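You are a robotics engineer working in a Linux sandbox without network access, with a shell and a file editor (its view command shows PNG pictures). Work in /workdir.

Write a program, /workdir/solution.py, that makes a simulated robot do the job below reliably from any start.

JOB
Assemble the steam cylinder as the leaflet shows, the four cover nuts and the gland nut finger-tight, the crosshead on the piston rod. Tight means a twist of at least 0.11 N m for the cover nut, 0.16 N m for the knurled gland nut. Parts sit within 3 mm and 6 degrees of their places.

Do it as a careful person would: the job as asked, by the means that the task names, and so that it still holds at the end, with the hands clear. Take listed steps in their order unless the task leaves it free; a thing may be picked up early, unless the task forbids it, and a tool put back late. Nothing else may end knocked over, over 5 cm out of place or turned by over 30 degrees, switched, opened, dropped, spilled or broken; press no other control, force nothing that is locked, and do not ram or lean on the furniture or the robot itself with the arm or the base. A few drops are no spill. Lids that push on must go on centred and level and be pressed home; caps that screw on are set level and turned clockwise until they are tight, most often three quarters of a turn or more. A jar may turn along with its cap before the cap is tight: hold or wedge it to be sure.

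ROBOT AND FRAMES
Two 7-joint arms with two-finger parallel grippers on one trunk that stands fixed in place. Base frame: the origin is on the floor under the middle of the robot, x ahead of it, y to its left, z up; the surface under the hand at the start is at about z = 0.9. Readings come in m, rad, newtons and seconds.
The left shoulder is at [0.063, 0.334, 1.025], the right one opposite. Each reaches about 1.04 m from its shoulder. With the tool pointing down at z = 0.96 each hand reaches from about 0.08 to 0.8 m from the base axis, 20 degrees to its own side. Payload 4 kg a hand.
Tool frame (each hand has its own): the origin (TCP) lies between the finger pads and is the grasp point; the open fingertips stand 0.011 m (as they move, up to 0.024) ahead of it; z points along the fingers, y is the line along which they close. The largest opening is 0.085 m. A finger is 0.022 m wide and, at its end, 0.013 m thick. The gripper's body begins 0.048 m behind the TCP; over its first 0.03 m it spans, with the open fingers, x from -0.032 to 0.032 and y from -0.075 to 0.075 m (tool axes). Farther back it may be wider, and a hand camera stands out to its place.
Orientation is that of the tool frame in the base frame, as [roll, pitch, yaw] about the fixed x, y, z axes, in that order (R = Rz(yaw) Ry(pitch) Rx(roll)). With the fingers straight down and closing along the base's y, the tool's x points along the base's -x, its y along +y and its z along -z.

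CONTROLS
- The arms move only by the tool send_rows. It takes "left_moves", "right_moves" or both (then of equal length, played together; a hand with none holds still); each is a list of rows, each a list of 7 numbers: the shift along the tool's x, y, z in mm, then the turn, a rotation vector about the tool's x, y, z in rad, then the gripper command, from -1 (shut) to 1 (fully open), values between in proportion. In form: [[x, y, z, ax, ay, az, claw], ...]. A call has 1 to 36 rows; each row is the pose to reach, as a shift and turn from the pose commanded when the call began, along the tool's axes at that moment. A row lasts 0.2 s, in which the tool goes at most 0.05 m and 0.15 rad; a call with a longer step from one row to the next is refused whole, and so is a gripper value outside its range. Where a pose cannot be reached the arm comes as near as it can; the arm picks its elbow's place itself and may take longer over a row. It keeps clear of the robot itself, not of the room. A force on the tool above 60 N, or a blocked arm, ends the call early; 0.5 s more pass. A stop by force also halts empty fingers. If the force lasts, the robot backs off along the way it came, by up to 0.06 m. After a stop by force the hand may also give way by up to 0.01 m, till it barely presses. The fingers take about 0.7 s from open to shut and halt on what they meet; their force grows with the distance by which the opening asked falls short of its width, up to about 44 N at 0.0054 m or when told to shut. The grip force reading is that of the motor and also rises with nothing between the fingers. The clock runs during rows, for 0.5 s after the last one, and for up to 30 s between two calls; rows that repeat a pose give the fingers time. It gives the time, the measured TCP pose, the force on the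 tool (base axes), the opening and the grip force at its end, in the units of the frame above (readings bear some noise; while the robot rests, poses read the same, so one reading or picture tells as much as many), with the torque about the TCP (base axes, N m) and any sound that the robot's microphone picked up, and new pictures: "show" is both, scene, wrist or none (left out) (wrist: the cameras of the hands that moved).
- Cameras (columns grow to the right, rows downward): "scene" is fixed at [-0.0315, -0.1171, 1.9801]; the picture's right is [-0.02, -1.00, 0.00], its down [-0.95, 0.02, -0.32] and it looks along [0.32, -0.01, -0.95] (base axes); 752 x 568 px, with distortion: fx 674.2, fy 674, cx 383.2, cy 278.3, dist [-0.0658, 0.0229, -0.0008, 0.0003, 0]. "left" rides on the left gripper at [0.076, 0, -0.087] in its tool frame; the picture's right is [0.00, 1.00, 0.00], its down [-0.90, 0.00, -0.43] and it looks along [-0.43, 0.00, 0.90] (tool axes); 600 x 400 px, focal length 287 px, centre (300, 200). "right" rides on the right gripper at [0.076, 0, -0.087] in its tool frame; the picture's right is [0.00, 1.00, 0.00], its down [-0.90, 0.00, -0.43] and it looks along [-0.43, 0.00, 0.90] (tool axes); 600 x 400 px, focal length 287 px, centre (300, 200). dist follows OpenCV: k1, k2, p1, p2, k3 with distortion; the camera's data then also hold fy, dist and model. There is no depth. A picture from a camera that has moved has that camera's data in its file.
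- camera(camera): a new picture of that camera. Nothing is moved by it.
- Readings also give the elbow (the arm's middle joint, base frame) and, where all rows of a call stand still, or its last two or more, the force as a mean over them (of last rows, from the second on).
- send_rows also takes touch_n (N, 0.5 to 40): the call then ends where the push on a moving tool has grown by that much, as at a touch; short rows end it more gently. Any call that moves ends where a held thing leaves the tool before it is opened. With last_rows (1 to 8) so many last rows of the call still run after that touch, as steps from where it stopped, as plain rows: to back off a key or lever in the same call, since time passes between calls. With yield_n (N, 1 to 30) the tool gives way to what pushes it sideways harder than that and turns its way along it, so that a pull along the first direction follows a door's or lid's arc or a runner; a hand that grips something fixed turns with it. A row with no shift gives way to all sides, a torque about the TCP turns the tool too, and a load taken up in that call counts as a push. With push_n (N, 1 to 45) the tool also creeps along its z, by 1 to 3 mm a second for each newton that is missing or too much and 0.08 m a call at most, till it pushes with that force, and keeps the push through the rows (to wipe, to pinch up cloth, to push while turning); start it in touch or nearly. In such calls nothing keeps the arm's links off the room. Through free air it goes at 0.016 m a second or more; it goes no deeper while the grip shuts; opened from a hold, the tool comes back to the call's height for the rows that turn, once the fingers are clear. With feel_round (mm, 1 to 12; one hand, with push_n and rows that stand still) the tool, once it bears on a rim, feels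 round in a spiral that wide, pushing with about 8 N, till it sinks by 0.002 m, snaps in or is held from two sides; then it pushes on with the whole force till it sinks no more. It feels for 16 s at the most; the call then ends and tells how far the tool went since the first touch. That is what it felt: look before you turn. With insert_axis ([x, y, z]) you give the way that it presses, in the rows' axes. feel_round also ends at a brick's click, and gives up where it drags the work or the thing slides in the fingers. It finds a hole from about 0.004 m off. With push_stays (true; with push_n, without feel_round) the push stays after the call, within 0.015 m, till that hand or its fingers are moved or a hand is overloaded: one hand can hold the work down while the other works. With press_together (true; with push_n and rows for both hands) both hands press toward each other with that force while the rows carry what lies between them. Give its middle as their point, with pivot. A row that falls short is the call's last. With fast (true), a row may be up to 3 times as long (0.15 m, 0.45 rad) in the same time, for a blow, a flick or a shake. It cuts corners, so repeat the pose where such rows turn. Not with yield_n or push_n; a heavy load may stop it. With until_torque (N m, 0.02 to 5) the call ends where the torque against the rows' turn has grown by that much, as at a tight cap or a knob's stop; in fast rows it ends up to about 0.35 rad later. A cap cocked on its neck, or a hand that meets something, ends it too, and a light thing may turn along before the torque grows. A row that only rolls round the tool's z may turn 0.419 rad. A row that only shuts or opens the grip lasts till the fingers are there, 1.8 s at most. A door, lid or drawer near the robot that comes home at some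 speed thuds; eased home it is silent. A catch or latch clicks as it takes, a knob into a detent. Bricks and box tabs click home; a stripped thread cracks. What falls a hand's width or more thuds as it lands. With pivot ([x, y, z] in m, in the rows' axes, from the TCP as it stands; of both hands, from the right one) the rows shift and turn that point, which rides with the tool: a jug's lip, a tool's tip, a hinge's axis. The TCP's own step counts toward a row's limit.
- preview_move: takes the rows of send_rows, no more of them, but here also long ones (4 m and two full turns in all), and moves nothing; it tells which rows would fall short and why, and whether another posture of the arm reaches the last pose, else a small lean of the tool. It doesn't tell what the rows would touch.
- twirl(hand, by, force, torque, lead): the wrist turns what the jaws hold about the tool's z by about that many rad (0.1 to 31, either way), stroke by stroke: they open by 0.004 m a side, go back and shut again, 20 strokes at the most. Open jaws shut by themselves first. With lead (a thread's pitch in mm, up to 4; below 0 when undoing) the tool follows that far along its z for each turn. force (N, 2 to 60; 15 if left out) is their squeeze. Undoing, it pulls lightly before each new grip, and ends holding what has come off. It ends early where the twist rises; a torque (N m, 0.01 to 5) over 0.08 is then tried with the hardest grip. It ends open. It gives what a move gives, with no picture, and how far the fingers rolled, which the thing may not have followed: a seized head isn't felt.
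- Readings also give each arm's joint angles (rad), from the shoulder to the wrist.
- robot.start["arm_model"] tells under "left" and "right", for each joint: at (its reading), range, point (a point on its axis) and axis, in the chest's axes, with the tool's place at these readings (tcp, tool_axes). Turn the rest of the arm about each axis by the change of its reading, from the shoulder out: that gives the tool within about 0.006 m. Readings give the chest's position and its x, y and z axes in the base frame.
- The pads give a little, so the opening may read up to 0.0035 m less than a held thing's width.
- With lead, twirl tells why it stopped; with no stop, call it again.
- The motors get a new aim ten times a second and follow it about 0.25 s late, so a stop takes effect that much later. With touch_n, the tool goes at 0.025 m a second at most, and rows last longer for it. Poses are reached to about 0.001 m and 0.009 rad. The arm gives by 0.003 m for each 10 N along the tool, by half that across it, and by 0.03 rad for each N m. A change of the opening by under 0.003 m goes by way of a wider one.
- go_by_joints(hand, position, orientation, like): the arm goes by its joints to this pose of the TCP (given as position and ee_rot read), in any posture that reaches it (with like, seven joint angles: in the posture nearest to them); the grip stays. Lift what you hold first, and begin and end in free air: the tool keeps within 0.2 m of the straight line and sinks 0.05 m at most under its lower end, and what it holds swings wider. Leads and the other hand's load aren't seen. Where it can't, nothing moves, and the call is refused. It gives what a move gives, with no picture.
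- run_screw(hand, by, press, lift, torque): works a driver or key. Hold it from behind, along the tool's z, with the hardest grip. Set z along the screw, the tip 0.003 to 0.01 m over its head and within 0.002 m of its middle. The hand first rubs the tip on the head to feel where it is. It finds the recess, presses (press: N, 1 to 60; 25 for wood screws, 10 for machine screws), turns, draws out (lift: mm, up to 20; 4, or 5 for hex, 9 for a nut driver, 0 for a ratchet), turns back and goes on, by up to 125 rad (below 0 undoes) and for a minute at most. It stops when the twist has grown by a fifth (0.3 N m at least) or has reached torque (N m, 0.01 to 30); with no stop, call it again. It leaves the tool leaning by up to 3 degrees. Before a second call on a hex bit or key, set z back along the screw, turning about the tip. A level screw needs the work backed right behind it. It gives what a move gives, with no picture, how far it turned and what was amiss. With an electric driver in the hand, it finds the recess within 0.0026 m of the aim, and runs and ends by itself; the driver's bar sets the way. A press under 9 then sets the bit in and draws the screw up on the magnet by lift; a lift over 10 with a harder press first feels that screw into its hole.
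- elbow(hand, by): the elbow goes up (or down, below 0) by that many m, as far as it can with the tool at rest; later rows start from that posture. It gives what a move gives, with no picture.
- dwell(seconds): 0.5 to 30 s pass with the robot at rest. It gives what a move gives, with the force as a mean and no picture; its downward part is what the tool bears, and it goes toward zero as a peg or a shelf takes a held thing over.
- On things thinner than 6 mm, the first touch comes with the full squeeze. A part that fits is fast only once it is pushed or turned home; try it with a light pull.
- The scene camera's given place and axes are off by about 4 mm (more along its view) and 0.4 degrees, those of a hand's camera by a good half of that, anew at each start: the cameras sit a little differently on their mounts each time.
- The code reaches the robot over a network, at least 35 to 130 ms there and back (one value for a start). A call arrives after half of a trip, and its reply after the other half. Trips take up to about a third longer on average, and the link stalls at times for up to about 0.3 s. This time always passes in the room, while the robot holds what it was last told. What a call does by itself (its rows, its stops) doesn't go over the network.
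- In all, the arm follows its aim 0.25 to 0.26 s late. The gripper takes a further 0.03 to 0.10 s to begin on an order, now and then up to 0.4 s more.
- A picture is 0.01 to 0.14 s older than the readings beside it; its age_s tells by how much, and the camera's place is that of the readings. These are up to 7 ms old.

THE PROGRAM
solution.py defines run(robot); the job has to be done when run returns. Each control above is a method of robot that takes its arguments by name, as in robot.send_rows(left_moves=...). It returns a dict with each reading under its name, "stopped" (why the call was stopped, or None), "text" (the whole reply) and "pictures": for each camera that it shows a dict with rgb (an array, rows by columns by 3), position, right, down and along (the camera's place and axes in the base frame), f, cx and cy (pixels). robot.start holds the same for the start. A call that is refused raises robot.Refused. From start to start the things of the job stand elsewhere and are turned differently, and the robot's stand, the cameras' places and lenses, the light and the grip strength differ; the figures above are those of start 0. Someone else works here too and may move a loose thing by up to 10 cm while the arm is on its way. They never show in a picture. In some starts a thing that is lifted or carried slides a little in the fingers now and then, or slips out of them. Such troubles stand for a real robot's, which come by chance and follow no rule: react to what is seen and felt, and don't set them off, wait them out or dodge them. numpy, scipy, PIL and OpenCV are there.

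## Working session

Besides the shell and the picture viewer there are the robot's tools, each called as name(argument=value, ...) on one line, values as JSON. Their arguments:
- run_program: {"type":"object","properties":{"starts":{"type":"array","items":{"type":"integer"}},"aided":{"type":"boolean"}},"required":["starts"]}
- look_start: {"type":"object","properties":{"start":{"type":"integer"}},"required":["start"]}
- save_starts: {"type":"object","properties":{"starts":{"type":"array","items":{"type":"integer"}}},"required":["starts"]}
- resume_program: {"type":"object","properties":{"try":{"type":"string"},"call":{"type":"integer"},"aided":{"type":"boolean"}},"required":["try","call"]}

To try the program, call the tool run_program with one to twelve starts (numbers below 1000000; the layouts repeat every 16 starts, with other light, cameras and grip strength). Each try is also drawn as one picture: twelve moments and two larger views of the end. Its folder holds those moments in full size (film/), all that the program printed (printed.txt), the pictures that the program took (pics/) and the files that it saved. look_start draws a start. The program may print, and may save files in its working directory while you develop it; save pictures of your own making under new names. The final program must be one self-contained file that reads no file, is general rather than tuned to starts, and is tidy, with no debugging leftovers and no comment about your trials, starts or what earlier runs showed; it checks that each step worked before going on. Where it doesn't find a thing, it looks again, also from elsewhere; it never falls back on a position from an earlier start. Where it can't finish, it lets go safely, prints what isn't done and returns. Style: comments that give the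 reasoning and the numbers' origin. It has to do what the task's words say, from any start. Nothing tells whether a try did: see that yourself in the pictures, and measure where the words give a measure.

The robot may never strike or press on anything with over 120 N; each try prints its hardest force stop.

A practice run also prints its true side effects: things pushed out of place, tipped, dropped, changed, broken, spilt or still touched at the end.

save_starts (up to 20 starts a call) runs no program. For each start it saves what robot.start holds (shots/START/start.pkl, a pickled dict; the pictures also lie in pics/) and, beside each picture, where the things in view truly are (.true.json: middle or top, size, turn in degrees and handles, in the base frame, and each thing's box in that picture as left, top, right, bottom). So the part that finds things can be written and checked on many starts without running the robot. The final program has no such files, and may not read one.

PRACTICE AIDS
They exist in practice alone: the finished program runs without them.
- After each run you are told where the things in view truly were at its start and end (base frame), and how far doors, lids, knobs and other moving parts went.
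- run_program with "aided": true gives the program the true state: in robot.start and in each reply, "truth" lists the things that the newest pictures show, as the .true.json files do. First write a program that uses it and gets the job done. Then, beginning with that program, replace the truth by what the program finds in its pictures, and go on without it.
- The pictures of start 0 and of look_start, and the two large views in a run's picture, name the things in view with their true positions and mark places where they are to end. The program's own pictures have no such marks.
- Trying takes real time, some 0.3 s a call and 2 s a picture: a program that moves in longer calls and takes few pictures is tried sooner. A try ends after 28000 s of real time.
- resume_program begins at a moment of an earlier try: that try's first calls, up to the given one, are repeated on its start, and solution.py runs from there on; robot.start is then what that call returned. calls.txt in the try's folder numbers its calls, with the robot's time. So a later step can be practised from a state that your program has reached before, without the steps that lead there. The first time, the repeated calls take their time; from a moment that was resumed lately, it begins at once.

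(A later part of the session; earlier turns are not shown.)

View /workdir/runs/030_start205/film.png

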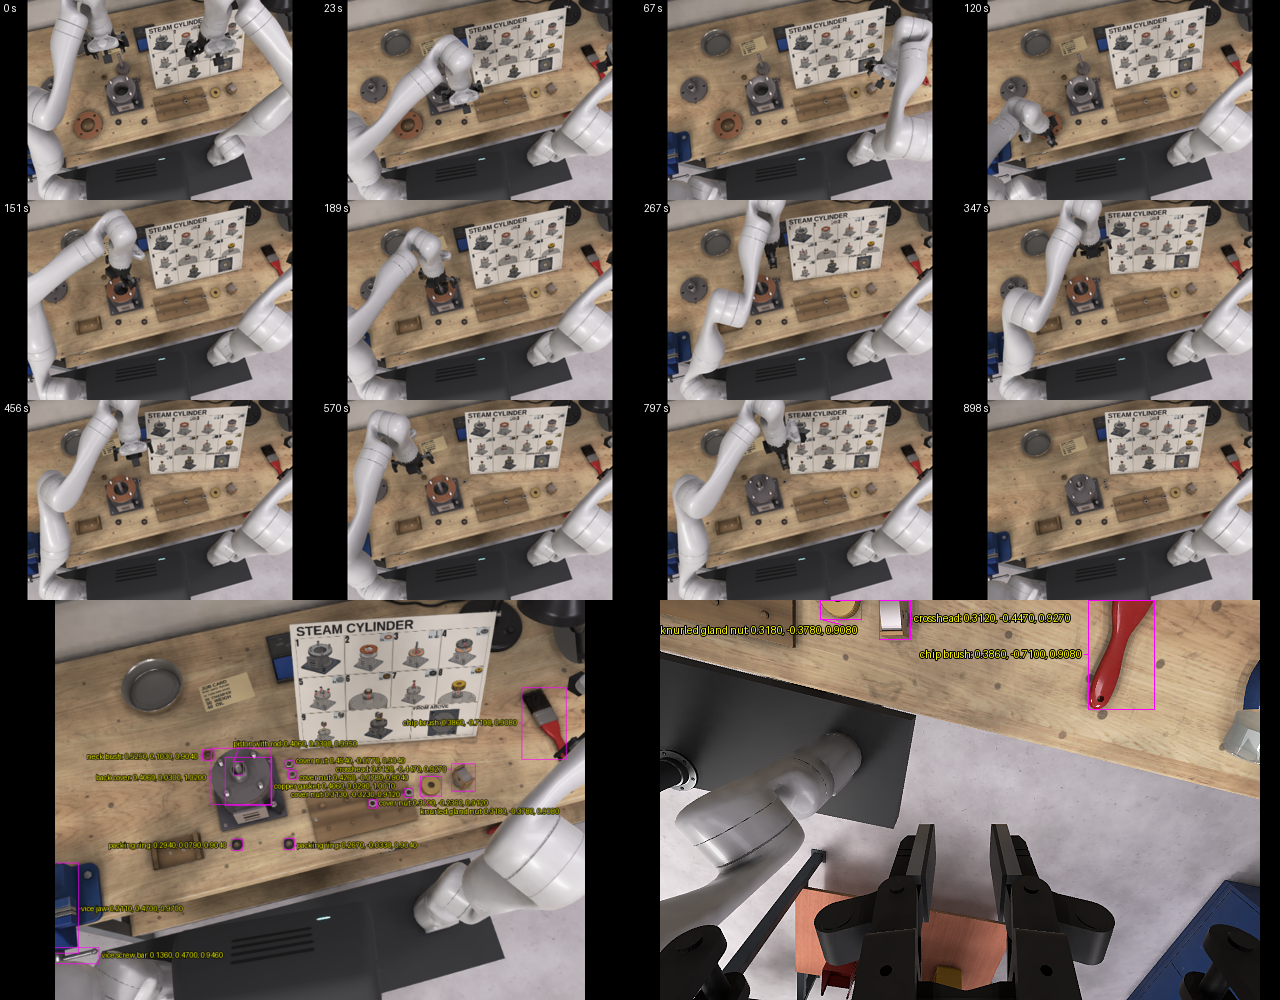

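```bash
cd /workdir; grep -h "survey\|measure leaf\|fixtures" runs/0[23]*/log.txt | cut -c1-150 | sed 's/ cpu.*//' | paste - - - | sed 's/\[[0-9]*\] //g' | cut -c1-200 | tail -40; cat src/c_wfit.py
```

```text
survey [456.9 229.3 899.7] 0.00 leaflet[96, -360, 133] 0.52 ['board[-100, -239, 6] 0.40']	fixtures 0.54 0.53 pics 2	measure leaflet 0.75 [1.6 0.9 0.1]
survey [405.9  78.7 899.9] -0.01 leaflet[97, -360, 132] 0.53 ['board[-99, -240, 6] 0.46']	fixtures 0.57 0.48 pics 2	measure leaflet 0.77 [-1.3  3.6  0.1]
survey [456.8 230.3 900.1] 0.01 leaflet[95, -360, 132] 0.48 ['board[-101, -240, 6] 0.43']	fixtures 0.58 0.51 pics 2	measure leaflet 0.76 [-0.3  0.3  0.1]
survey [356.2 230.  899.8] -0.03 leaflet[96, -360, 133] 0.51 ['board[-100, -239, 6] 0.46']	fixtures 0.51 0.49 pics 2	measure leaflet 0.73 [0.6 0.8 0.2]
survey [456.4 178.8 899.8] 0.04 leaflet[97, -360, 133] 0.49 ['board[-99, -240, 6] 0.43']	fixtures 0.56 0.51 pics 2	measure leaflet 0.75 [ 0.4 -3.1  0.1]
survey [406.4  30.8 900. ] 0.04 leaflet[96, -361, 132] 0.51 ['board[-101, -240, 6] 0.46']	fixtures 0.52 0.53 pics 4	measure leaflet 0.72 [-4.5 -1.7  0.1]
survey [455.7  29.2 900. ] -0.05 leaflet[98, -360, 132] 0.53 ['board[-99, -240, 6] 0.45']	fixtures 0.55 0.55 pics 2	measure leaflet 0.34 [6.2 0.3 0.1]
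survey [355.3 230.4 900. ] 0.02 leaflet[101, -361, 132] 0.55 ['board[-100, -241, 6] 0.40']	fixtures 0.60 0.58 pics 4	measure leaflet 0.78 [-2.4  1.5  0.1]
survey [506.6 180.6 899.9] 0.02 leaflet[95, -361, 132] 0.58 ['board[-100, -240, 6] 0.42']	fixtures 0.60 0.49 pics 4	measure leaflet 0.77 [ 1.1 -3.3  0.2]
survey [405.3 130.3 899.8] -0.05 leaflet[97, -361, 133] 0.49 ['board[-100, -241, 6] 0.45']	fixtures 0.51 0.52 pics 4	measure leaflet 0.75 [ 1.2 -0.2  0.1]
survey [456.1  81.3 899.8] -0.01 leaflet[96, -360, 133] 0.52 ['board[-101, -240, 6] 0.47']	fixtures 0.59 0.46 pics 4	measure leaflet 0.62 [ 1.  -3.7  0.1]
survey [356.6 130.3 899.8] 0.00 leaflet[95, -470, 133] 0.46 ['board[-101, -240, 6] 0.44']	fixtures 0.48 0.52 pics 2	measure leaflet 0.75 [-2.4 -4.8  0.1]
survey [456.9 229.3 899.9] 0.06 leaflet[96, -360, 133] 0.52 ['board[-100, -239, 6] 0.40']	fixtures 0.56 0.55 pics 2	fixtures 0.48 0.50 pics 2
measure leaflet 0.74 [-1.9 -2.6  0.1]	survey [456.1  80.5 900. ] 0.01 leaflet[96, -360, 132] 0.50 ['board[-101, -240, 6] 0.46']	fixtures 0.57 0.45 pics 2
measure leaflet 0.76 [3.6 1.3 0.1]	survey [356.7 129.4 899.9] -0.07 leaflet[96, -360, 133] 0.45 ['board[-100, -240, 6] 0.47']	fixtures 0.55 0.49 pics 2
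measure leaflet 0.74 [-0.  -1.3  0.2]	survey [406.6 179.9 900. ] -0.03 leaflet[96, -359, 132] 0.49 ['board[-100, -239, 6] 0.44']	fixtures 0.59 0.42 pics 4
measure leaflet 0.64 [-1.5 -1.3  0.1]	survey [356.8  79.5 899.8] -0.01 leaflet[96, -470, 133] 0.42 ['board[-100, -239, 6] 0.43']	fixtures 0.51 0.44 pics 2
measure leaflet 0.77 [-3.3  1.7  0.2]	survey [455.1 228.8 899.6] 0.01 leaflet[97, -361, 133] 0.44 ['board[-99, -240, 6] 0.44']	fixtures 0.58 0.51 pics 2
measure leaflet 0.74 [ 0.1 -1.9  0.1]	survey [406.5  30.8 899.9] -0.06 leaflet[96, -360, 132] 0.51 ['board[-101, -240, 6] 0.47']	fixtures 0.52 0.53 pics 4
measure leaflet 0.76 [-4.2 -2.2  0.1]	survey [455.7  29.2 899.9] -0.04 leaflet[98, -360, 133] 0.53 ['board[-99, -240, 6] 0.44']	fixtures 0.56 0.54 pics 2
measure leaflet 0.73 [-0.4 -1.7  0.1]	survey [355.3 230.3 900. ] 0.00 leaflet[101, -362, 132] 0.54 ['board[-100, -241, 6] 0.40']	fixtures 0.54 0.54 pics 2
fixtures 0.54 0.53 pics 2	measure leaflet 0.76 [1.6 0.7 0.1]	survey [405.9  78.7 900. ] -0.04 leaflet[97, -360, 132] 0.53 ['board[-99, -239, 6] 0.45']
fixtures 0.57 0.52 pics 2	measure leaflet 0.77 [-1.   0.3  0.1]	survey [356.3 230.  899.9] -0.03 leaflet[96, -360, 133] 0.52 ['board[-101, -239, 6] 0.46']
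fixtures 0.58 0.51 pics 2	measure leaflet 0.75 [ 0.4 -2.1  0.1]	survey [406.5  30.9 900. ] -0.01 leaflet[96, -361, 132] 0.51 ['board[-100, -240, 6] 0.47']
fixtures 0.56 0.55 pics 2	measure leaflet 0.74 [-0.3 -1.6  0.1]	survey [355.3 230.2 900.1] 0.06 leaflet[101, -362, 132] 0.55 ['board[-100, -241, 6] 0.41']
fixtures 0.48 0.52 pics 2	measure leaflet 0.74 [-2.  -3.6  0.1]	survey [456.8 229.2 899.7] 0.06 leaflet[96, -359, 133] 0.52 ['board[-100, -239, 6] 0.40']
fixtures 0.55 0.48 pics 4	measure leaflet 0.74 [ 1.2 -1.9  0.1]	survey [355.1  80.5 900. ] -0.03 leaflet[96, -361, 132] 0.48 ['board[-100, -241, 6] 0.46']
fixtures 0.58 0.47 pics 2	measure leaflet 0.75 [-1.   1.4  0.1]	survey [456.7 230.3 900. ] -0.02 leaflet[96, -360, 132] 0.47 ['board[-100, -240, 6] 0.44']
fixtures 0.58 0.53 pics 2	measure leaflet 0.76 [-0.5 -1.   0.1]	survey [457.1 230.1 899.9] -0.02 leaflet[96, -359, 132] 0.53 ['board[-100, -239, 6] 0.46']
fixtures 0.56 0.51 pics 2	measure leaflet 0.75 [0.3 1.2 0.1]	survey [356.2 229.  899.9] 0.01 leaflet[97, -359, 133] 0.51 ['board[-100, -240, 6] 0.46']
fixtures 0.53 0.54 pics 4	measure leaflet 0.73 [ 1.  -4.8  0.1]	survey [456.2 180.8 900.1] 0.18 leaflet[96, -361, 132] 0.54 ['board[-101, -240, 6] 0.44']
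fixtures 0.57 0.48 pics 4	measure leaflet 0.77 [ 0.8 -1.5  0.1]	survey [355.1  80.4 900.1] -0.03 leaflet[96, -361, 132] 0.48 ['board[-100, -241, 6] 0.47']
fixtures 0.45 0.46 pics 2	measure leaflet 0.53 [ 1.1 14.1  0. ]	survey [406.2  29.4 900. ] -0.01 leaflet[96, -451, 132] 0.46 ['board[-100, -239, 6] 0.44']
fixtures 0.44 0.50 pics 4	measure leaflet 0.74 [ 2.5 -2.6  0. ]	survey [456.2  30.8 899.8] -0.07 leaflet[95, -360, 133] 0.50 ['board[-101, -240, 6] 0.40']
fixtures 0.67 0.49 pics 4	measure leaflet 0.71 [-1.9 -1.2  0.2]	survey [355.8 229.7 899.9] -0.07 leaflet[98, -361, 133] 0.49 ['board[-100, -240, 6] 0.47']
fixtures 0.55 0.49 pics 2	measure leaflet 0.45 [0.2 1.4 0. ]	survey [357.  229.6 899.9] 0.04 leaflet[104, -360, 132] 0.49 ['board[-100, -239, 6] 0.46']
fixtures 0.46 0.55 pics 4	measure leaflet 0.77 [ 2.8 -3.6  0.1]	survey [454.7  79.4 899.9] 0.00 leaflet[97, -361, 132] 0.55 ['board[-99, -240, 6] 0.41']
fixtures 0.55 0.55 pics 2	measure leaflet 0.77 [-0.3  0.9  0.1]	survey [455.5 228.6 900. ] 0.02 leaflet[97, -360, 132] 0.55 ['board[-99, -240, 6] 0.43']
fixtures 0.54 0.50 pics 2	measure leaflet 0.73 [-0.6 -0.5  0.1]	survey [355.2 229.2 899.9] -0.05 leaflet[98, -360, 133] 0.50 ['board[-99, -240, 6] 0.43']
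fixtures 0.47 0.47 pics 2	measure leaflet 0.74 [-2.6  3.2  0.1]	survey [456.3 179.5 900.1] 0.08 leaflet[97, -360, 132] 0.47 ['board[-99, -240, 6] 0.39']
# ----------------------------------------------------------------------- fitting to pictures

# How far a thing may be from where it is expected: x, y, z (m) and the turns about them (rad).
RESTING = np.array([5 * MM, 5 * MM, 0.1 * MM, 0.001, 0.001, 0.3])
LEANING = np.array([5 * MM, 5 * MM, 2 * MM, 0.3, 0.3, 0.3])
CAUGHT = np.array([5 * MM, 5 * MM, 5 * MM, 0.3, 0.3, 0.3])
# A score is the share of a model's edges that the pictures bear out. The thing itself scores 0.5
# to 0.9; knots, pegs and print stay under 0.4. A faint fit will do just where the thing is expected.
FAINT, LIKELY, CLEAR, CERTAIN = 0.32, 0.41, 0.5, 0.58


def support(shape, normals, sure):
    """The score in one view, from how sure each edge point is (rows) in each of some fits (columns).
    It is taken across the direction in which it is least, so that a straight edge of something else
    counts for nothing. Fixtures and the piston, which may show in part, are scored by all edges alike."""
    if shape.half.max() > 0.07:
        return sure.mean(-2, np.float32)
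    weights = (heading(np.arange(6) * 30 * DEG)[:, :2] @ np.swapaxes(normals, -1, -2)) ** 2
    weights /= weights.sum(-1, keepdims=True) + 0.01
    return (weights.astype(np.float32) @ sure.astype(np.float32)).min(-2)


def upright(shape, step):
    """The ways in which a shape may stand, about `step` (rad) apart."""
    return np.array([turn(yaw * Z) @ turn(flip * np.pi * X) for flip in range(1 + shape.flips)
                     for yaw in np.arange(0, max(shape.period, step) - 1e-6, step)])


def leaning(shape, fineness):
    """The ways in which it may lean or lie, on a face or on a corner, and toward more sides the longer it is."""
    bearings = fineness * max(6, int(shape.half[2] / (3 * MM)))
    yaws = np.linspace(0, shape.period, 2 if shape.reach < 0.05 else 8, endpoint=False)
    return np.array([turn(heading(bearing) * tilt) @ turn((bearing + yaw) * Z)
                     for tilt in shape.tilts for yaw in np.unique(yaws)
                     for bearing in np.arange(bearings) * 2 * np.pi / bearings])


def tumbled(shape, step):
    """All the ways in which it may be turned, about `step` (rad) apart."""
    def round_to(end, step):
        return np.linspace(0, end, max(1, int(np.ceil(end / step))), endpoint=False)

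    most = np.pi / 2 * (1 + shape.flips)
    return np.array([turn(heading(bearing) * tilt) @ turn(yaw * Z) for tilt in [*round_to(most, step), most]
                     for bearing in round_to(2 * np.pi, step / (np.sin(tilt) + 1e-6))
                     for yaw in round_to(shape.period, step)])


def rough_scores(shape, rotations, places, views, bench, slack):
    """How well the shape, resting on each place in each attitude, fits the edges in the views.
    The places lie close together, so that one outline serves for them all."""
    lift = shape.depth(rotations)[:, None] * Z
    total, weight = np.zeros((2, len(rotations), len(places)), np.float32)
    for view in views:
        shown = np.arange(len(places))
        if shape.reach < 0.1:               # a large thing may show in part though its middle does not
            tops = places + 1.5 * lift.mean(0)
            shown = np.flatnonzero(view.shows(tops))
            if len(shown):
                _, cells, cell = np.unique(np.round(tops[shown] / 0.012) @ (1, 1e3, 1e6), True, True)
                shown = shown[~bench.hides(tops[shown[cells]], view.eye)[cell]]
        if not len(shown):
            continue
        middle, camera = places[shown].mean(0) + lift, view.camera
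        sights = np.einsum("ai,aij->aj", unit(view.eye - middle), rotations)
        outlines = np.array([shape.rough_outline(sight) for sight in sights])
        points, tangents = np.einsum("aij,akmj->kami", rotations, outlines)
        normals = view.edge_normals(points + middle[:, None], tangents)[1]
        bins = np.round(np.arctan2(normals[..., 1], normals[..., 0]) / np.pi * EDGE_BINS) % EDGE_BINS
        offsets = ((points + lift[:, None]) @ camera[:3, :3]).astype(np.float32)[:, :, None]
        anchors = within(camera, places[shown]).astype(np.float32)
        x, y, z = (offsets[..., axis] + anchors[:, axis].copy() for axis in range(3))
        scale = np.float32(view.focal) / np.maximum(z, 0.05)
        (rows, columns), sharpness = view.free.shape, view.sharpness(middle[0])
        pixels = (np.clip(y * scale + np.float32(rows / 2), 0, rows - 1).astype(np.int32) * columns
                  + np.clip(x * scale + np.float32(columns / 2), 0, columns - 1).astype(np.int32))
        evidence = view.evidence(2 ** np.searchsorted([1.5, 3, 6], slack * np.sqrt(sharpness) / MM))
        total[:, shown] += sharpness / 255 * support(
            shape, normals, evidence.take(pixels + bins.astype(np.int32)[..., None] * rows * columns))
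        share = view.free.take(pixels).mean(1, np.float32)
        weight[:, shown] += sharpness * (share if shape.reach > 0.1 else np.sqrt(share))
    return total / (weight + 0.15)          # what is hardly seen at all scores low


def peaks(shape, rotations, places, views, bench, step):
    """Of places that lie `step` apart, those where the shape fits best, in that order."""
    scores = np.zeros(len(places))
    tiles = np.floor(places / 0.11) @ (1, 1e3, 0)
    for tile in (tiles == tile for tile in np.unique(tiles)):
        for some in np.array_split(rotations, 1 + len(rotations) * tile.sum() // 100000):   # to save memory
            scores[tile] = np.maximum(scores[tile], rough_scores(
                shape, some, places[tile], views, bench, 0.6 * step).max(0))
    while scores.max(initial=0) > 0.05:
        place = places[scores.argmax()]
        scores[length(places - place) < min(shape.reach, 0.03)] = 0
        yield place


def refine(thing, views, bench, leeway, slack=2 * MM, axes=np.eye(3)):
    """The thing, moved until its edges lie on those in the views, with its score.
    `leeway` counts along and about `axes`; edges are looked for up to about `slack` away."""
    body = carried(thing.frame, thing.shape.skin[::7])
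    shares = {view: view.shows(body).mean() for view in views}
    sights = []
    for view in sorted(views, key=lambda view: -view.sharpness(thing.middle) * shares[view])[:6]:
        if shares[view] > 0:
            points, tangents = thing.shape.outline(within(thing.frame, view.eye))
            shown = view.shows(carried(thing.frame, points))
            shown[shown] = ~bench.hides(carried(thing.frame, points[shown]), view.eye, but=[thing])
            if shown.mean() > 0.15:
                sights.append((view, points[shown], tangents[shown],
                               view.sharpness(thing.middle) * shown.mean()))
    thing, moved = Thing(thing.shape, thing.frame), np.zeros(6)
    for reach in (slack, slack, (slack + MM) / 3, 0.0, 0.0):
        normal, right, total = np.diag(leeway ** -2.0), -moved / leeway ** 2, 0.0
        for view, points, tangents, worth in sights:
            points = carried(thing.frame, points)
            pixels, normals = view.edge_normals(points, tangents @ thing.frame[:3, :3].T)
            scale = view.focal / within(view.camera, points)[:, 2].mean()
            offsets, sure = view.nearest_edges(pixels, normals, max(1, int(np.ceil(reach * scale))))
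            pull = ((view.project(points + MM * axes.T[:, None]) - pixels) * normals).sum(-1).T / MM
            slopes = np.c_[pull, np.cross((points - thing.middle) @ axes, pull)]
            normal += slopes.T * sure @ slopes
            right += slopes.T * sure @ offsets
            total += worth * support(thing.shape, normals, sure[:, None])[0]
        change = np.linalg.solve(normal, right)
        moved += change
        rotation = turn(axes @ change[3:]) @ thing.frame[:3, :3]
        thing.frame = pose(thing.middle + axes @ change[:3] - rotation @ thing.shape.middle, rotation)
    thing.shown = sum(sight[3] for sight in sights)
    thing.score = total / (thing.shown + 0.15)
    return thing


def fit(shape, rotations, places, views, bench, leeway, slack=2 * MM):
    """The shape on the best of these close places, in the best of these attitudes, refined."""
    scores = np.vstack([rough_scores(shape, some, places, views, bench, 0.6 * slack)
                        for some in np.array_split(rotations, 1 + len(rotations) * len(places) // 100000)])
    attitude, place = np.unravel_index(scores.argmax(), scores.shape)
    rotation = rotations[attitude]
    frame = pose(places[place] + shape.depth(rotation) * Z - rotation @ shape.middle, rotation)
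    return refine(Thing(shape, frame), views, bench, leeway, slack)


def fit_near(shape, place, half, views, bench):
    """The best fit within `half` of a place: standing, or else leaning if that is clearly better."""
    places = place + lattice(spread(half, max(MM, half / 8)), spread(half, max(MM, half / 8)), 0)
    thing = fit(shape, upright(shape, min(10 * DEG, 6 * MM / shape.reach)), places, views, bench, RESTING)
    if thing.score > CERTAIN or not len(shape.tilts):
        return thing
    half = max(half, min(shape.reach / 2, 0.02))
    levels = np.unique(bench.ground(place + lattice(*[spread(shape.reach, shape.reach)] * 2, 0))[:, 2])
    levels = levels[np.abs(levels - place[2]) < 0.02]       # it may lean from a lower level on to a higher
    places = place * (1, 1, 0) + lattice(spread(half, half / 5), spread(half, half / 5), levels)
    tipped = fit(shape, leaning(shape, 2), places, views, bench, LEANING)
    return tipped if tipped.score > thing.score + 0.05 else thing


def fits_aloft(shape, tower, step, views, bench):
    """Fits of a shape that has fallen on the top of `tower` and may be caught there in any way."""
    half, angle = 0.06 + 0.6 * shape.reach, 1.5 * step / shape.half.max()
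    places = lattice(spread(half, step), spread(half, step), np.arange(0.1 - 1.1 * shape.reach, 0.16, step))
    places = carried(tower.frame, places[length(places[:, :2]) < half])
    gaps = bench.distance(places)
    places = places[(gaps > -shape.half[0] / 2) & (gaps < min(0.7 * shape.reach, 0.02))]
    rims = np.vstack([points for piece in shape.solids for points, _ in piece.edges])
    coarse, fine, things = tumbled(shape, angle), tumbled(shape, angle / 2), []
    for place in itertools.islice(peaks(shape, coarse, places, views, bench, step), 30):
        axis = coarse[rough_scores(shape, coarse, place[None], views, bench, 0.6 * step).argmax(), :, 2]
        thing = fit(shape, fine[fine[:, :, 2] @ axis > np.cos(angle)],
                    place + lattice(*[spread(step, step / 2)] * 3), views, bench, CAUGHT, step / 2)
        things.append(refine(thing, views, bench, CAUGHT))
        # Studs and holes lend edges to any fit up here; and one that lies in a fitted part is that part.
        things[-1].score -= 0.1 + (np.mean(bench.distance(carried(things[-1].frame, rims)) < MM) > 0.6)
    return sorted(things, key=lambda thing: -thing.score)


def is_reddish(part, views, bench):
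    """Whether a flat ring's face is of bronze or copper, on which red is over twice blue. On black
    packing, shaped like the bush, and on the steel flange, shaped like the gasket, they are equal."""
    radius = (part.shape.solids[0].half[0] + part.shape.holes[0].half[0]) / 2
    face = carried(part.frame, radius * heading(np.arange(12) * 30 * DEG) + part.shape.height * Z)
    tones = np.concatenate([view.sample(view.project(face)[None])[
        0, view.shows(face) & ~bench.hides(face, view.eye, [part]), 1] for view in views])
    return len(tones) > 0 and np.median(tones) > 2 * np.log(1.5)


def by_colour(part, views, bench):
    """The part's shape; the neck bush and a packing ring differ only in colour and by 1 mm of height."""
    if part.shape in (BUSH, RING):
        return BUSH if is_reddish(part, views, bench) else RING
    return part.shape


def searches(shape, middle, half, views, bench, tower):
    """Series of fits, the most promising first: of the shape standing, then leaning, then aloft."""
    step = np.clip(shape.reach / 6, 2 * MM, 6 * MM)
    for rotations, step in ((upright(shape, 30 * DEG), step), (leaning(shape, 1), 1.7 * step)):
        places = bench.vacant(middle, half, step)
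        if shape is GASKET:                 # it may lie on the rails of its stand, which it hides
            places = np.vstack([places, places + STAND.height * Z])
        if len(rotations):
            yield (fit_near(shape, place, step, views, bench)
                   for place in peaks(shape, rotations, places, views, bench, step))
    if tower:
        yield fits_aloft(shape, tower, step, views, bench)


def find(shape, count, middle, half, views, bench, least=LIKELY, tower=None):
    """Look for up to `count` things of a shape within `half` (x, y) of a place, and on top of a `tower`;
    add them to the bench. A search for packing rings also turns up the neck bush."""
    def distinct(things):
        kept = []
        for thing in sorted(things, key=lambda thing: -thing.score):
            if all(other.distance(thing.middle) > 0 for other in kept):
                kept.append(thing)
        return kept[:count]

    found = []
    for thing in itertools.chain.from_iterable(itertools.islice(fits, 3 + 3 * count) for fits in
                                               searches(shape, middle, half, views, bench, tower)):
        thing.score -= 0.1 * sum(length(thing.middle - blank) < 6 * MM for blank in bench.blanks)
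        if thing.score > least and (shape is not GASKET or is_reddish(thing, views, bench)):
            found = distinct(found + [thing])
        if len(found) == count and found[-1].score > max(CERTAIN - LIKELY + least, least):
            break
    for thing in found:
        thing.shape = by_colour(thing, views, bench)
    bench.things += found
    return found
```

```bash
cd /workdir; cat dev/ld.py; cat dev/t_pics.py; ls runs/030_start205/pics | sed -n 108,122p; ls runs/030_start205/film; python3 dev/t_pics.py 030_start205 56,58,61,67 150 150 450 400 2 2
```

```text
import pickle,time,sys,os
os.environ.setdefault('OMP_NUM_THREADS','1'); os.environ.setdefault('OPENBLAS_NUM_THREADS','1')
for f in sorted(os.listdir('/workdir/src')):
    if f.endswith('.py'): exec(compile(open('/workdir/src/'+f).read(),f,'exec'))
cv2.setNumThreads(1)
np.set_printoptions(precision=4,suppress=True,linewidth=200)
def load(n,cal=True):
    S=pickle.load(open(f'/workdir/data/{n}/shots.pkl','rb')); C,T=pickle.load(open(f'/workdir/data/{n}/truth.pkl','rb'))
    lens={p['side']:Lens(p,p['tool']) for p in S[:2]}
    if cal:
        for s,e in pickle.load(open(f'/workdir/data/{n}/cal.pkl','rb')).items(): lens[s].error=e
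    V=[]
    for p in S:
        v=View(p,lens[p['side']],p['w']); v.side,v.tag,v.rgb=p['side'],p['tag'],p['rgb']; V.append(v)
    return V,C,T,lens
def tour(V,side=None): return [v for v in V if not v.tag.startswith('close') and side in(None,v.side)]
SH={'piston with rod':PISTON,'copper gasket':GASKET,'back cover':COVER,'neck bush':BUSH,'packing ring':RING,'crosshead':CROSSHEAD,'cover nut':NUT,'knurled gland nut':GLAND}
def draw(view,things,bench,centre=None,half=40,sc=4):
    im=view.rgb[:,:,::-1].copy()
    if centre is not None:
        c=view.project(centre).round(); im=cv2.getRectSubPix(im,(2*half+1,2*half+1),tuple(map(float,c))); o=c-half
    else: o=np.zeros(2)
    im=cv2.resize(im,None,fx=sc,fy=sc,interpolation=cv2.INTER_CUBIC)
    for t in things:
        pts=t.shape.outline(within(t.frame,view.eye))[0]; pts=carried(t.frame,pts); pts=pts[view.shows(pts)]
        for u in (view.project(pts)-o+0.5)*sc-0.5: cv2.circle(im,tuple((u*16).astype(int)),14,(0,255,0),-1,cv2.LINE_AA,4)
    return im
def sheet(ims,cols,out='v/m.png'):
    ims=list(ims)
    while len(ims)%cols: ims.append(ims[0]*0)
    cv2.imwrite(out,np.vstack([np.hstack(ims[i:i+cols]) for i in range(0,len(ims),cols)]))
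def label(im,t): cv2.putText(im,t,(2,12),0,0.45,(0,0,255),1); return im
def station(n,C,big=True):
    b=Bench(); F=pickle.load(open(f'/workdir/data/{n}/big.pkl','rb')); del F[3]
    b.things=[Thing(s,f) for s,f in zip((CYLINDER,LEAFLET,BOARD,COVER,GASKET,PISTON),F)][:6 if big else 3]+[Thing(s,F[0]) for s in BYSTANDERS]
    return b
import sys,os,cv2,numpy as np
# usage: t_pics.py run pic1,pic2,.. [x0 y0 x1 y1 scale cols]
run=sys.argv[1]; L=sorted([f for f in os.listdir(f'runs/{run}/pics') if f.endswith('.png') and not f.startswith('000')],key=lambda f:int(f.split('_')[0]))
a=[float(x) for x in sys.argv[3:]] or [0,0,600,400,1,2]
x0,y0,x1,y1=map(int,a[:4]); sc=a[4]; cols=int(a[5])
ims=[]
for k in sys.argv[2].split(','):
    f=L[int(k)-1]; im=cv2.imread(f'runs/{run}/pics/{f}')[y0:y1,x0:x1]; im=cv2.resize(im,None,fx=sc,fy=sc,interpolation=cv2.INTER_CUBIC if sc>1 else cv2.INTER_AREA)
    cv2.putText(im,f'{k} {f}',(2,14),0,0.5,(0,0,255),1); ims.append(im)
while len(ims)%cols: ims.append(ims[0]*0)
cv2.imwrite('v/m.png',np.vstack([np.hstack(ims[i:i+cols]) for i in range(0,len(ims),cols)])); print(len(L))
221_left.png
234_left.json
234_left.png
237_left.json
237_left.png
239_left.json
239_left.png
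241_left.json
241_left.png
256_left.json
256_left.png
258_left.json
258_left.png
261_left.json
261_left.png
00_0s.png
01_23s.png
02_67s.png
03_120s.png
04_151s.png
05_189s.png
06_267s.png
07_347s.png
08_456s.png
09_570s.png
10_797s.png
11_898s.png
109
```

View /workdir/v/m.png

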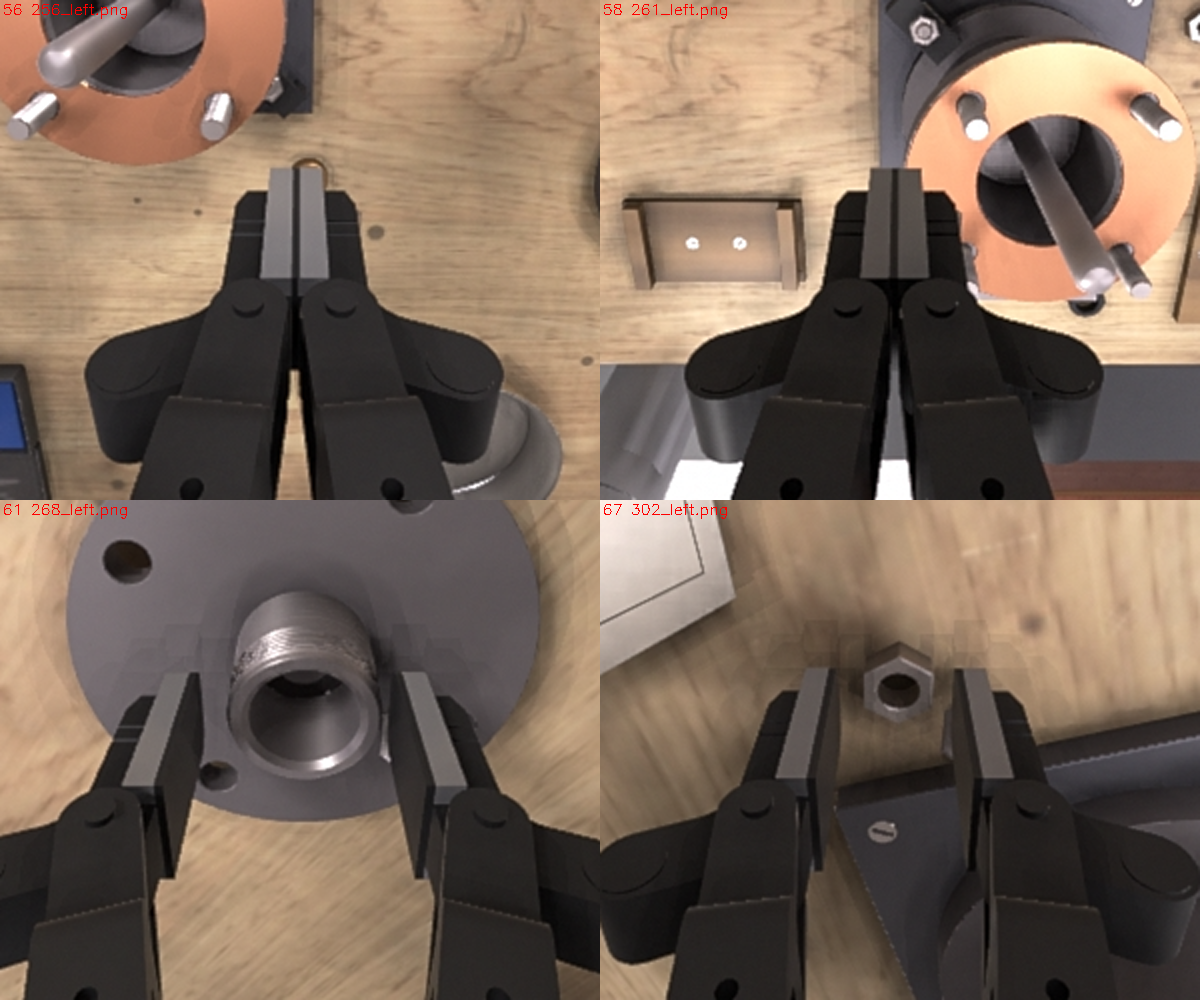

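```bash
cd /workdir; python3 - <<'E'
import cv2,numpy as np,glob
F=sorted(glob.glob('runs/030_start205/film/*.png'))
ims=[]
for f in [F[i] for i in (0,2,5,6,7,8,9,11)]:
    im=cv2.imread(f); h,w=im.shape[:2]; c=im[:int(h*.4),int(w*.25):int(w*.65)]; c=cv2.resize(c,(300,228)); cv2.putText(c,f.split('/')[-1],(2,14),0,.5,(0,0,255),1); ims.append(c)
cv2.imwrite('v/m.png',np.vstack([np.hstack(ims[:4]),np.hstack(ims[4:])]))
E
cat dev/t_replay.py | head -40; cat dev/stock.py; sed -n 150,190p src/c_view.py
```

```text
exec(open('/workdir/dev/stock.py').read())
import resource
for run in sys.argv[1:]:
    seenk=set(); run,_,only=run.partition(':')
    for k in ([int(x) for x in only.split(',')] if only else dumps(run)):
        j,V,args=stock(run,k); b=j.bench; T=truths(V)
        key=(len(V)>6,tuple(sorted(tuple(np.round(np.array(t['centre'])/.01)) for t in T)))
        if key in seenk: continue
        seenk.add(key)
        def match(p,t): return SH[t['name']] is p.shape and length(p.middle-t['centre'])<(.005 if p.shape.reach<.05 else .015)
        for p in j.loose():
            p.score=.65
            if length((p.middle-args[0])[:2])<.005 or ((np.abs(p.middle-args[0])[:2]<args[1]).all() and not any(match(p,t) for t in T) and length((p.middle-j.cylinder.middle)[:2])<.12): b.things.remove(p)
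        old=j.loose(); t0=time.process_time(); j.take_stock(V,*args)
        new=[p for p in j.loose() if p not in old]; gone=[p for p in old if p not in j.loose()]
        def tr(p):
            m=[t for t in T if match(p,t)]; return f" ok(T{m[0]['tilt']} {length(p.middle-m[0]['centre'])/MM:.1f})" if m else ' GHOST'
        print(run[4:],k,len(V),f'{time.process_time()-t0:.0f}s','|'.join(f'{rel(j,p)} {p.score:.2f}'+tr(p) for p in new),
              *(['gone',[rel(j,p)+('!' if any(match(p,t) for t in T) else '') for p in gone]] if gone else []),
              *['UNSEEN %s%s T%d'%(t['name'],((t['centre']-j.cylinder.frame[:3,3])/MM).round().astype(int).tolist(),t['tilt']) for t in T if not any(match(p,t) for p in b.things)],flush=True)
print('MB',resource.getrusage(0).ru_maxrss//1024)
exec(open('/workdir/dev/t_plan.py').read().split("\nif __name__")[0])
def stock(run,k,n=None):
    d=pickle.load(open(f'/workdir/runs/{run}/stock{k}.pkl','rb'))
    n=int(run.split('start')[1])%16
    j=job_of(n); names=dict(ALL); names.update({s.name:s for s in BYSTANDERS})
    j.bench.things[:]=[Thing(names[nm],f) for nm,f,_ in d['things']]; j.fitted=[t for t,x in zip(j.bench.things,d['things']) if x[2]]
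    j.cylinder=j.bench.things[0] if j.bench.things[0].shape is CYLINDER else [t for t in j.bench.things if t.shape is CYLINDER][0]
    for a in j.arms: a.lens.mount,a.lens.error=d['lens'][a.side]
    V=[]
    for raw,side,op,pic,truth in d['views']:
        raw=dict(raw,rgb=cv2.imdecode(raw['rgb'],1)); v=View(raw,(j.left if side=='left' else j.right).lens,op); v.rgb,v.truth,v.n=raw['rgb'],truth,pic; V.append(v)
    return j,V,d['args']
import json
def survey_views(run,j):
    L=sorted([f for f in os.listdir(f'runs/{run}/pics') if f.endswith('.png') and not f.startswith('000')],key=lambda f:int(f.split('_')[0]))
    V=[]
    for f in L[2:15]:
        d=json.load(open(f'runs/{run}/pics/{f[:-4]}.json')); d=d.get('camera',d); d['rgb']=cv2.imread(f'runs/{run}/pics/{f}')[:,:,::-1].copy()
        v=View(d,(j.left if 'left' in f else j.right).lens,.0853); v.rgb=d['rgb']; V.append(v)
    return V
def truths(V):
    return list({(t['name'],tuple(t['centre'])):t for v in V for t in v.truth if t['name'] in SH}.values())
def dumps(run): return sorted(int(f[5:-4]) for f in os.listdir('runs/'+run) if f.startswith('stock'))
            if not shown[second][row, column]:
                continue
            likeness = cv2.matchTemplate(
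                plans[second][0][row - rim:row + rim + 1, column - rim:column + rim + 1],
                grain[row - half:row + half + 1, column - half:column + half + 1], cv2.TM_CCOEFF_NORMED)
            peak = np.array(np.unravel_index(likeness.argmax(), likeness.shape))
            if likeness.max() < 0.8 or peak.min() == 0 or peak.max() == 2 * slack:
                continue
            top = likeness[peak[0] - 1:peak[0] + 2, peak[1] - 1:peak[1] + 2]
            slope = np.array([top[2, 1] - top[0, 1], top[1, 2] - top[1, 0]]) / 2
            skew = (top[2, 2] + top[0, 0] - top[0, 2] - top[2, 0]) / 4
            bend = np.array([[np.diff(top[:, 1], 2)[0], skew], [skew, np.diff(top[1], 2)[0]]])
            if np.linalg.eigvalsh(bend).max() < -0.02:      # a peak, not a ridge along the grain
                shift = np.r_[peak - slack - np.linalg.solve(bend, slope), 0] * MM
                matches.append([first, second, *views[first].project(grid[row, column]),
                                *views[second].project(grid[row, column] + shift)])
    return np.array(matches).reshape(-1, 6)


def calibrate(views, bench):
    """Find the error of a camera's mount: the one with which all its views agree on the bench.
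    Tells whether they then agree to 0.5 mm."""
    lens, error = views[0].lens, np.zeros(6)
    for slack in (9, 3):
        matches = grain_matches(views, bench, slack)

        def misfits(error):
            lens.error = pose(error[:3] * MM, turn(error[3:] * MM))
            spots = np.zeros((2, len(matches), 3))
            for end, (number, view) in itertools.product((0, 1), enumerate(views)):
                own = matches[:, end] == number
                spots[end, own] = view.on_plane(matches[own, 2 + 2 * end:4 + 2 * end], bench.height)
            # The brief gives the error's size, about 2 mm and 4 mrad; that steadies a poor fit.
            return np.r_[(spots[0] - spots[1])[:, :2].ravel() / MM, error * 0.03]

        result = least_squares(misfits, error, loss="cauchy", f_scale=0.3)
        error = result.x
        misfits(error)
    return len(matches) > 40 and np.median(np.abs(result.fun)) < 0.5
```

View /workdir/v/m.png

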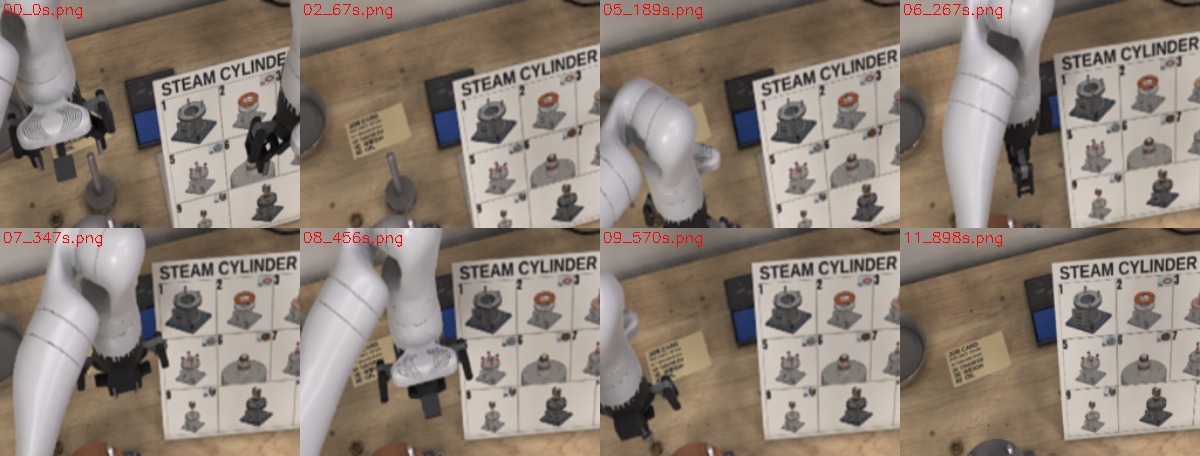

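```bash
cd /workdir; cat dev/par.sh; ls runs | wc -l; cat runs/030_start205/pics/$(ls runs/030_start205/pics | grep json | sed -n 5p) | tr -d ' \n' | cut -c1-600; echo; sed -n 1,125p src/c_view.py
```

```text
#!/bin/bash
# usage: par.sh script [args] : runs layouts 0-7 and 8-15 side by side
python3 $1 0 1 2 3 4 5 6 7 > /tmp/a.txt 2>&1 & python3 $1 8 9 10 11 12 13 14 15 > /tmp/b.txt 2>&1; wait; cat /tmp/a.txt /tmp/b.txt
87
{"position":[0.1953,-0.2377,1.3066],"right":[0.1508,0.9886,-0.004],"down":[0.8938,-0.1347,0.4278],"along":[0.4224,-0.0681,-0.9039],"f":286.9,"cx":300.0,"cy":200.0,"age_s":0.052}

# ---------------------------------------------------------------------------------- pictures

EDGE_BINS = 8       # directions into which edges are sorted


def given_pose(picture):
    axes = np.stack([picture["right"], picture["down"], picture["along"]], 1)
    return pose(picture["position"], Rotation.from_matrix(axes).as_matrix())


class Lens:
    """How a camera is said to sit on its hand, and by how much that is wrong."""

    def __init__(self, picture, tool):
        self.mount = np.linalg.inv(tool) @ given_pose(picture)
        self.error = np.eye(4)


class View:
    """A picture from a hand camera, with the places and directions of its edges."""

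    def __init__(self, picture, lens, opening):
        self.lens, self.opening = lens, opening
        self.given = given_pose(picture)
        self.tool = self.given @ np.linalg.inv(lens.mount)
        self.focal = picture["f"]
        self.centre = np.array([picture["cx"], picture["cy"]]) - 0.5    # pixel 0 spans 0 to 1
        self.free = np.ones(picture["rgb"].shape[:2], np.uint8)         # not behind the fingers
        for piece in finger_pieces(opening):
            corners = carried(self.tool @ piece.frame, lattice(*[(-h, h) for h in piece.half]))
            cv2.fillConvexPoly(self.free, cv2.convexHull(self.project(corners).astype(np.int32)), 0)
        self.free = cv2.erode(self.free, np.ones((7, 7)), borderValue=0)
        # Logarithms make a contrast the same in light and shade. The two colour differences
        # count double: grey steel on pale wood differs in little else.
        red, green, blue = np.log(picture["rgb"].astype(np.float32) + 8).transpose(2, 0, 1)
        tones = [(red + green + blue) / 3, 2 * (red - blue), 2 * green - red - blue]
        self._tones = np.dstack([cv2.GaussianBlur(tone, (0, 0), blur) * 4000     # as small integers
                                 for tone, blur in zip(tones, (0.6, 1.1, 1.1))]).astype(np.int16)
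        self._evidence = {}

    @property
    def camera(self):
        return self.given @ self.lens.error

    @property
    def eye(self):
        return self.camera[:3, 3]

    def project(self, points):
        points = within(self.camera, points)
        return points[..., :2] / np.maximum(points[..., 2:], 0.01) * self.focal + self.centre

    def on_plane(self, pixels, height):
        camera = self.camera
        rays = np.c_[(pixels - self.centre) / self.focal, np.ones(len(pixels))] @ camera[:3, :3].T
        return camera[:3, 3] + rays * (height - camera[2, 3]) / rays[:, 2:]

    def shows(self, points):
        """Whether points are in the picture and not behind a finger. The camera lies in the plane
        midway between the fingers, so they cannot hide what is between them."""
        pixels = self.project(points)
        inside = (np.abs(pixels - self.centre) < self.centre - 3).all(-1)
        pixels = (pixels * inside[..., None]).round().astype(int)
        between = np.abs(within(self.tool, points)[..., 1]) < self.opening / 2 - MM
        return inside & ((self.free[pixels[..., 1], pixels[..., 0]] > 0) | between)

    def sharpness(self, point):
        """Pixels to the square mm: the weight of this view against others."""
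        return np.float32(self.focal * MM / length(point - self.eye)) ** 2

    def sample(self, pixels):
        """The three tones at these pixels."""
        return cv2.remap(self._tones, pixels.astype(np.float32), None, cv2.INTER_CUBIC,
                         borderMode=cv2.BORDER_REPLICATE) / np.float32(4000)

    def evidence(self, slack):
        """For each direction and pixel, from 0 to 255: is there such an edge within `slack` px?"""
        if slack not in self._evidence:
            tones = self._tones / np.float32(4000)
            dx, dy = (cv2.Sobel(tones, -1, *order, scale=1 / 8) for order in ((1, 0), (0, 1)))
            double = ((dx + 1j * dy) ** 2).sum(-1)      # twice the angle, so that signs drop out
            size, angle = np.sqrt(np.abs(double)), np.angle(double) / 2
            grid = np.mgrid[:size.shape[0], :size.shape[1]][::-1].astype(np.float32)
            step = np.stack([np.cos(angle), np.sin(angle)])
            crest = np.all([size >= cv2.remap(size, *(grid + way * step), cv2.INTER_LINEAR)
                            for way in (-1, 1)], 0)
            strength = edge_strength(size) * crest * self.free * np.float32(255)
            sides = np.cos(2 * angle), np.sin(2 * angle)
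            maps = []
            for double in np.arange(EDGE_BINS, dtype=np.float32) * np.float32(2 * np.pi / EDGE_BINS):
                near = strength * np.maximum(sides[0] * np.cos(double) + sides[1] * np.sin(double), 0) ** 2
                for _ in range(slack):
                    near = np.maximum(near, cv2.dilate(near, np.ones((3, 3))) * 0.6 ** (1 / slack))
                maps.append(near)
            # In clutter, such as print, there are edges of all directions: they prove little.
            self._evidence[slack] = np.maximum(maps - 0.6 * np.mean(maps, 0), 0).astype(np.uint8)
        return self._evidence[slack]

    def edge_normals(self, points, tangents):
        pixels = self.project(points)
        along = unit(self.project(points + MM * tangents) - pixels)
        return pixels, along[..., ::-1] * (1, -1)

    def nearest_edges(self, pixels, normals, slack):
        """How far along its normal each pixel is from a like edge, and how sure that edge is."""
        steps = np.arange(-2 * slack - 1, 2 * slack + 1.1, 0.5)
        lines = pixels[:, None] + normals[:, None] * steps[:, None]
        sideways = normals[:, None, ::-1] * (0.75, -0.75)
        left, right = np.split(self.sample(np.vstack([lines + sideways, lines - sideways])), 2)
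        across = length((left + right)[:, 2:] - (left + right)[:, :-2]) / 2
        along = length(left - right)[:, 1:-1] / 1.5
        before, size, after = across[:, :-2], across[:, 1:-1], across[:, 2:]
        crest = (size >= before) & (size > after)
        offsets = steps[2:-2] + 0.25 * crest * (after - before) / (2 * size - before - after + 1e-9)
        sure = (crest * edge_strength(np.maximum(size - along[:, 1:-1], 0))
                * np.exp(-0.5 * (offsets / slack) ** 2))
        best = np.arange(len(pixels)), sure.argmax(1)
        return offsets[best], sure[best]

    def plan(self, grid):
        """The grain of the bench at the points of a grid, and where the picture shows it."""
        pixels = self.project(grid).astype(np.float32)
        grey = self.sample(pixels)[..., 0]
        shown = cv2.remap(self.free, pixels, None, cv2.INTER_NEAREST)
        return cv2.GaussianBlur(grey, (0, 0), 0.8) - cv2.GaussianBlur(grey, (0, 0), 4), shown
```

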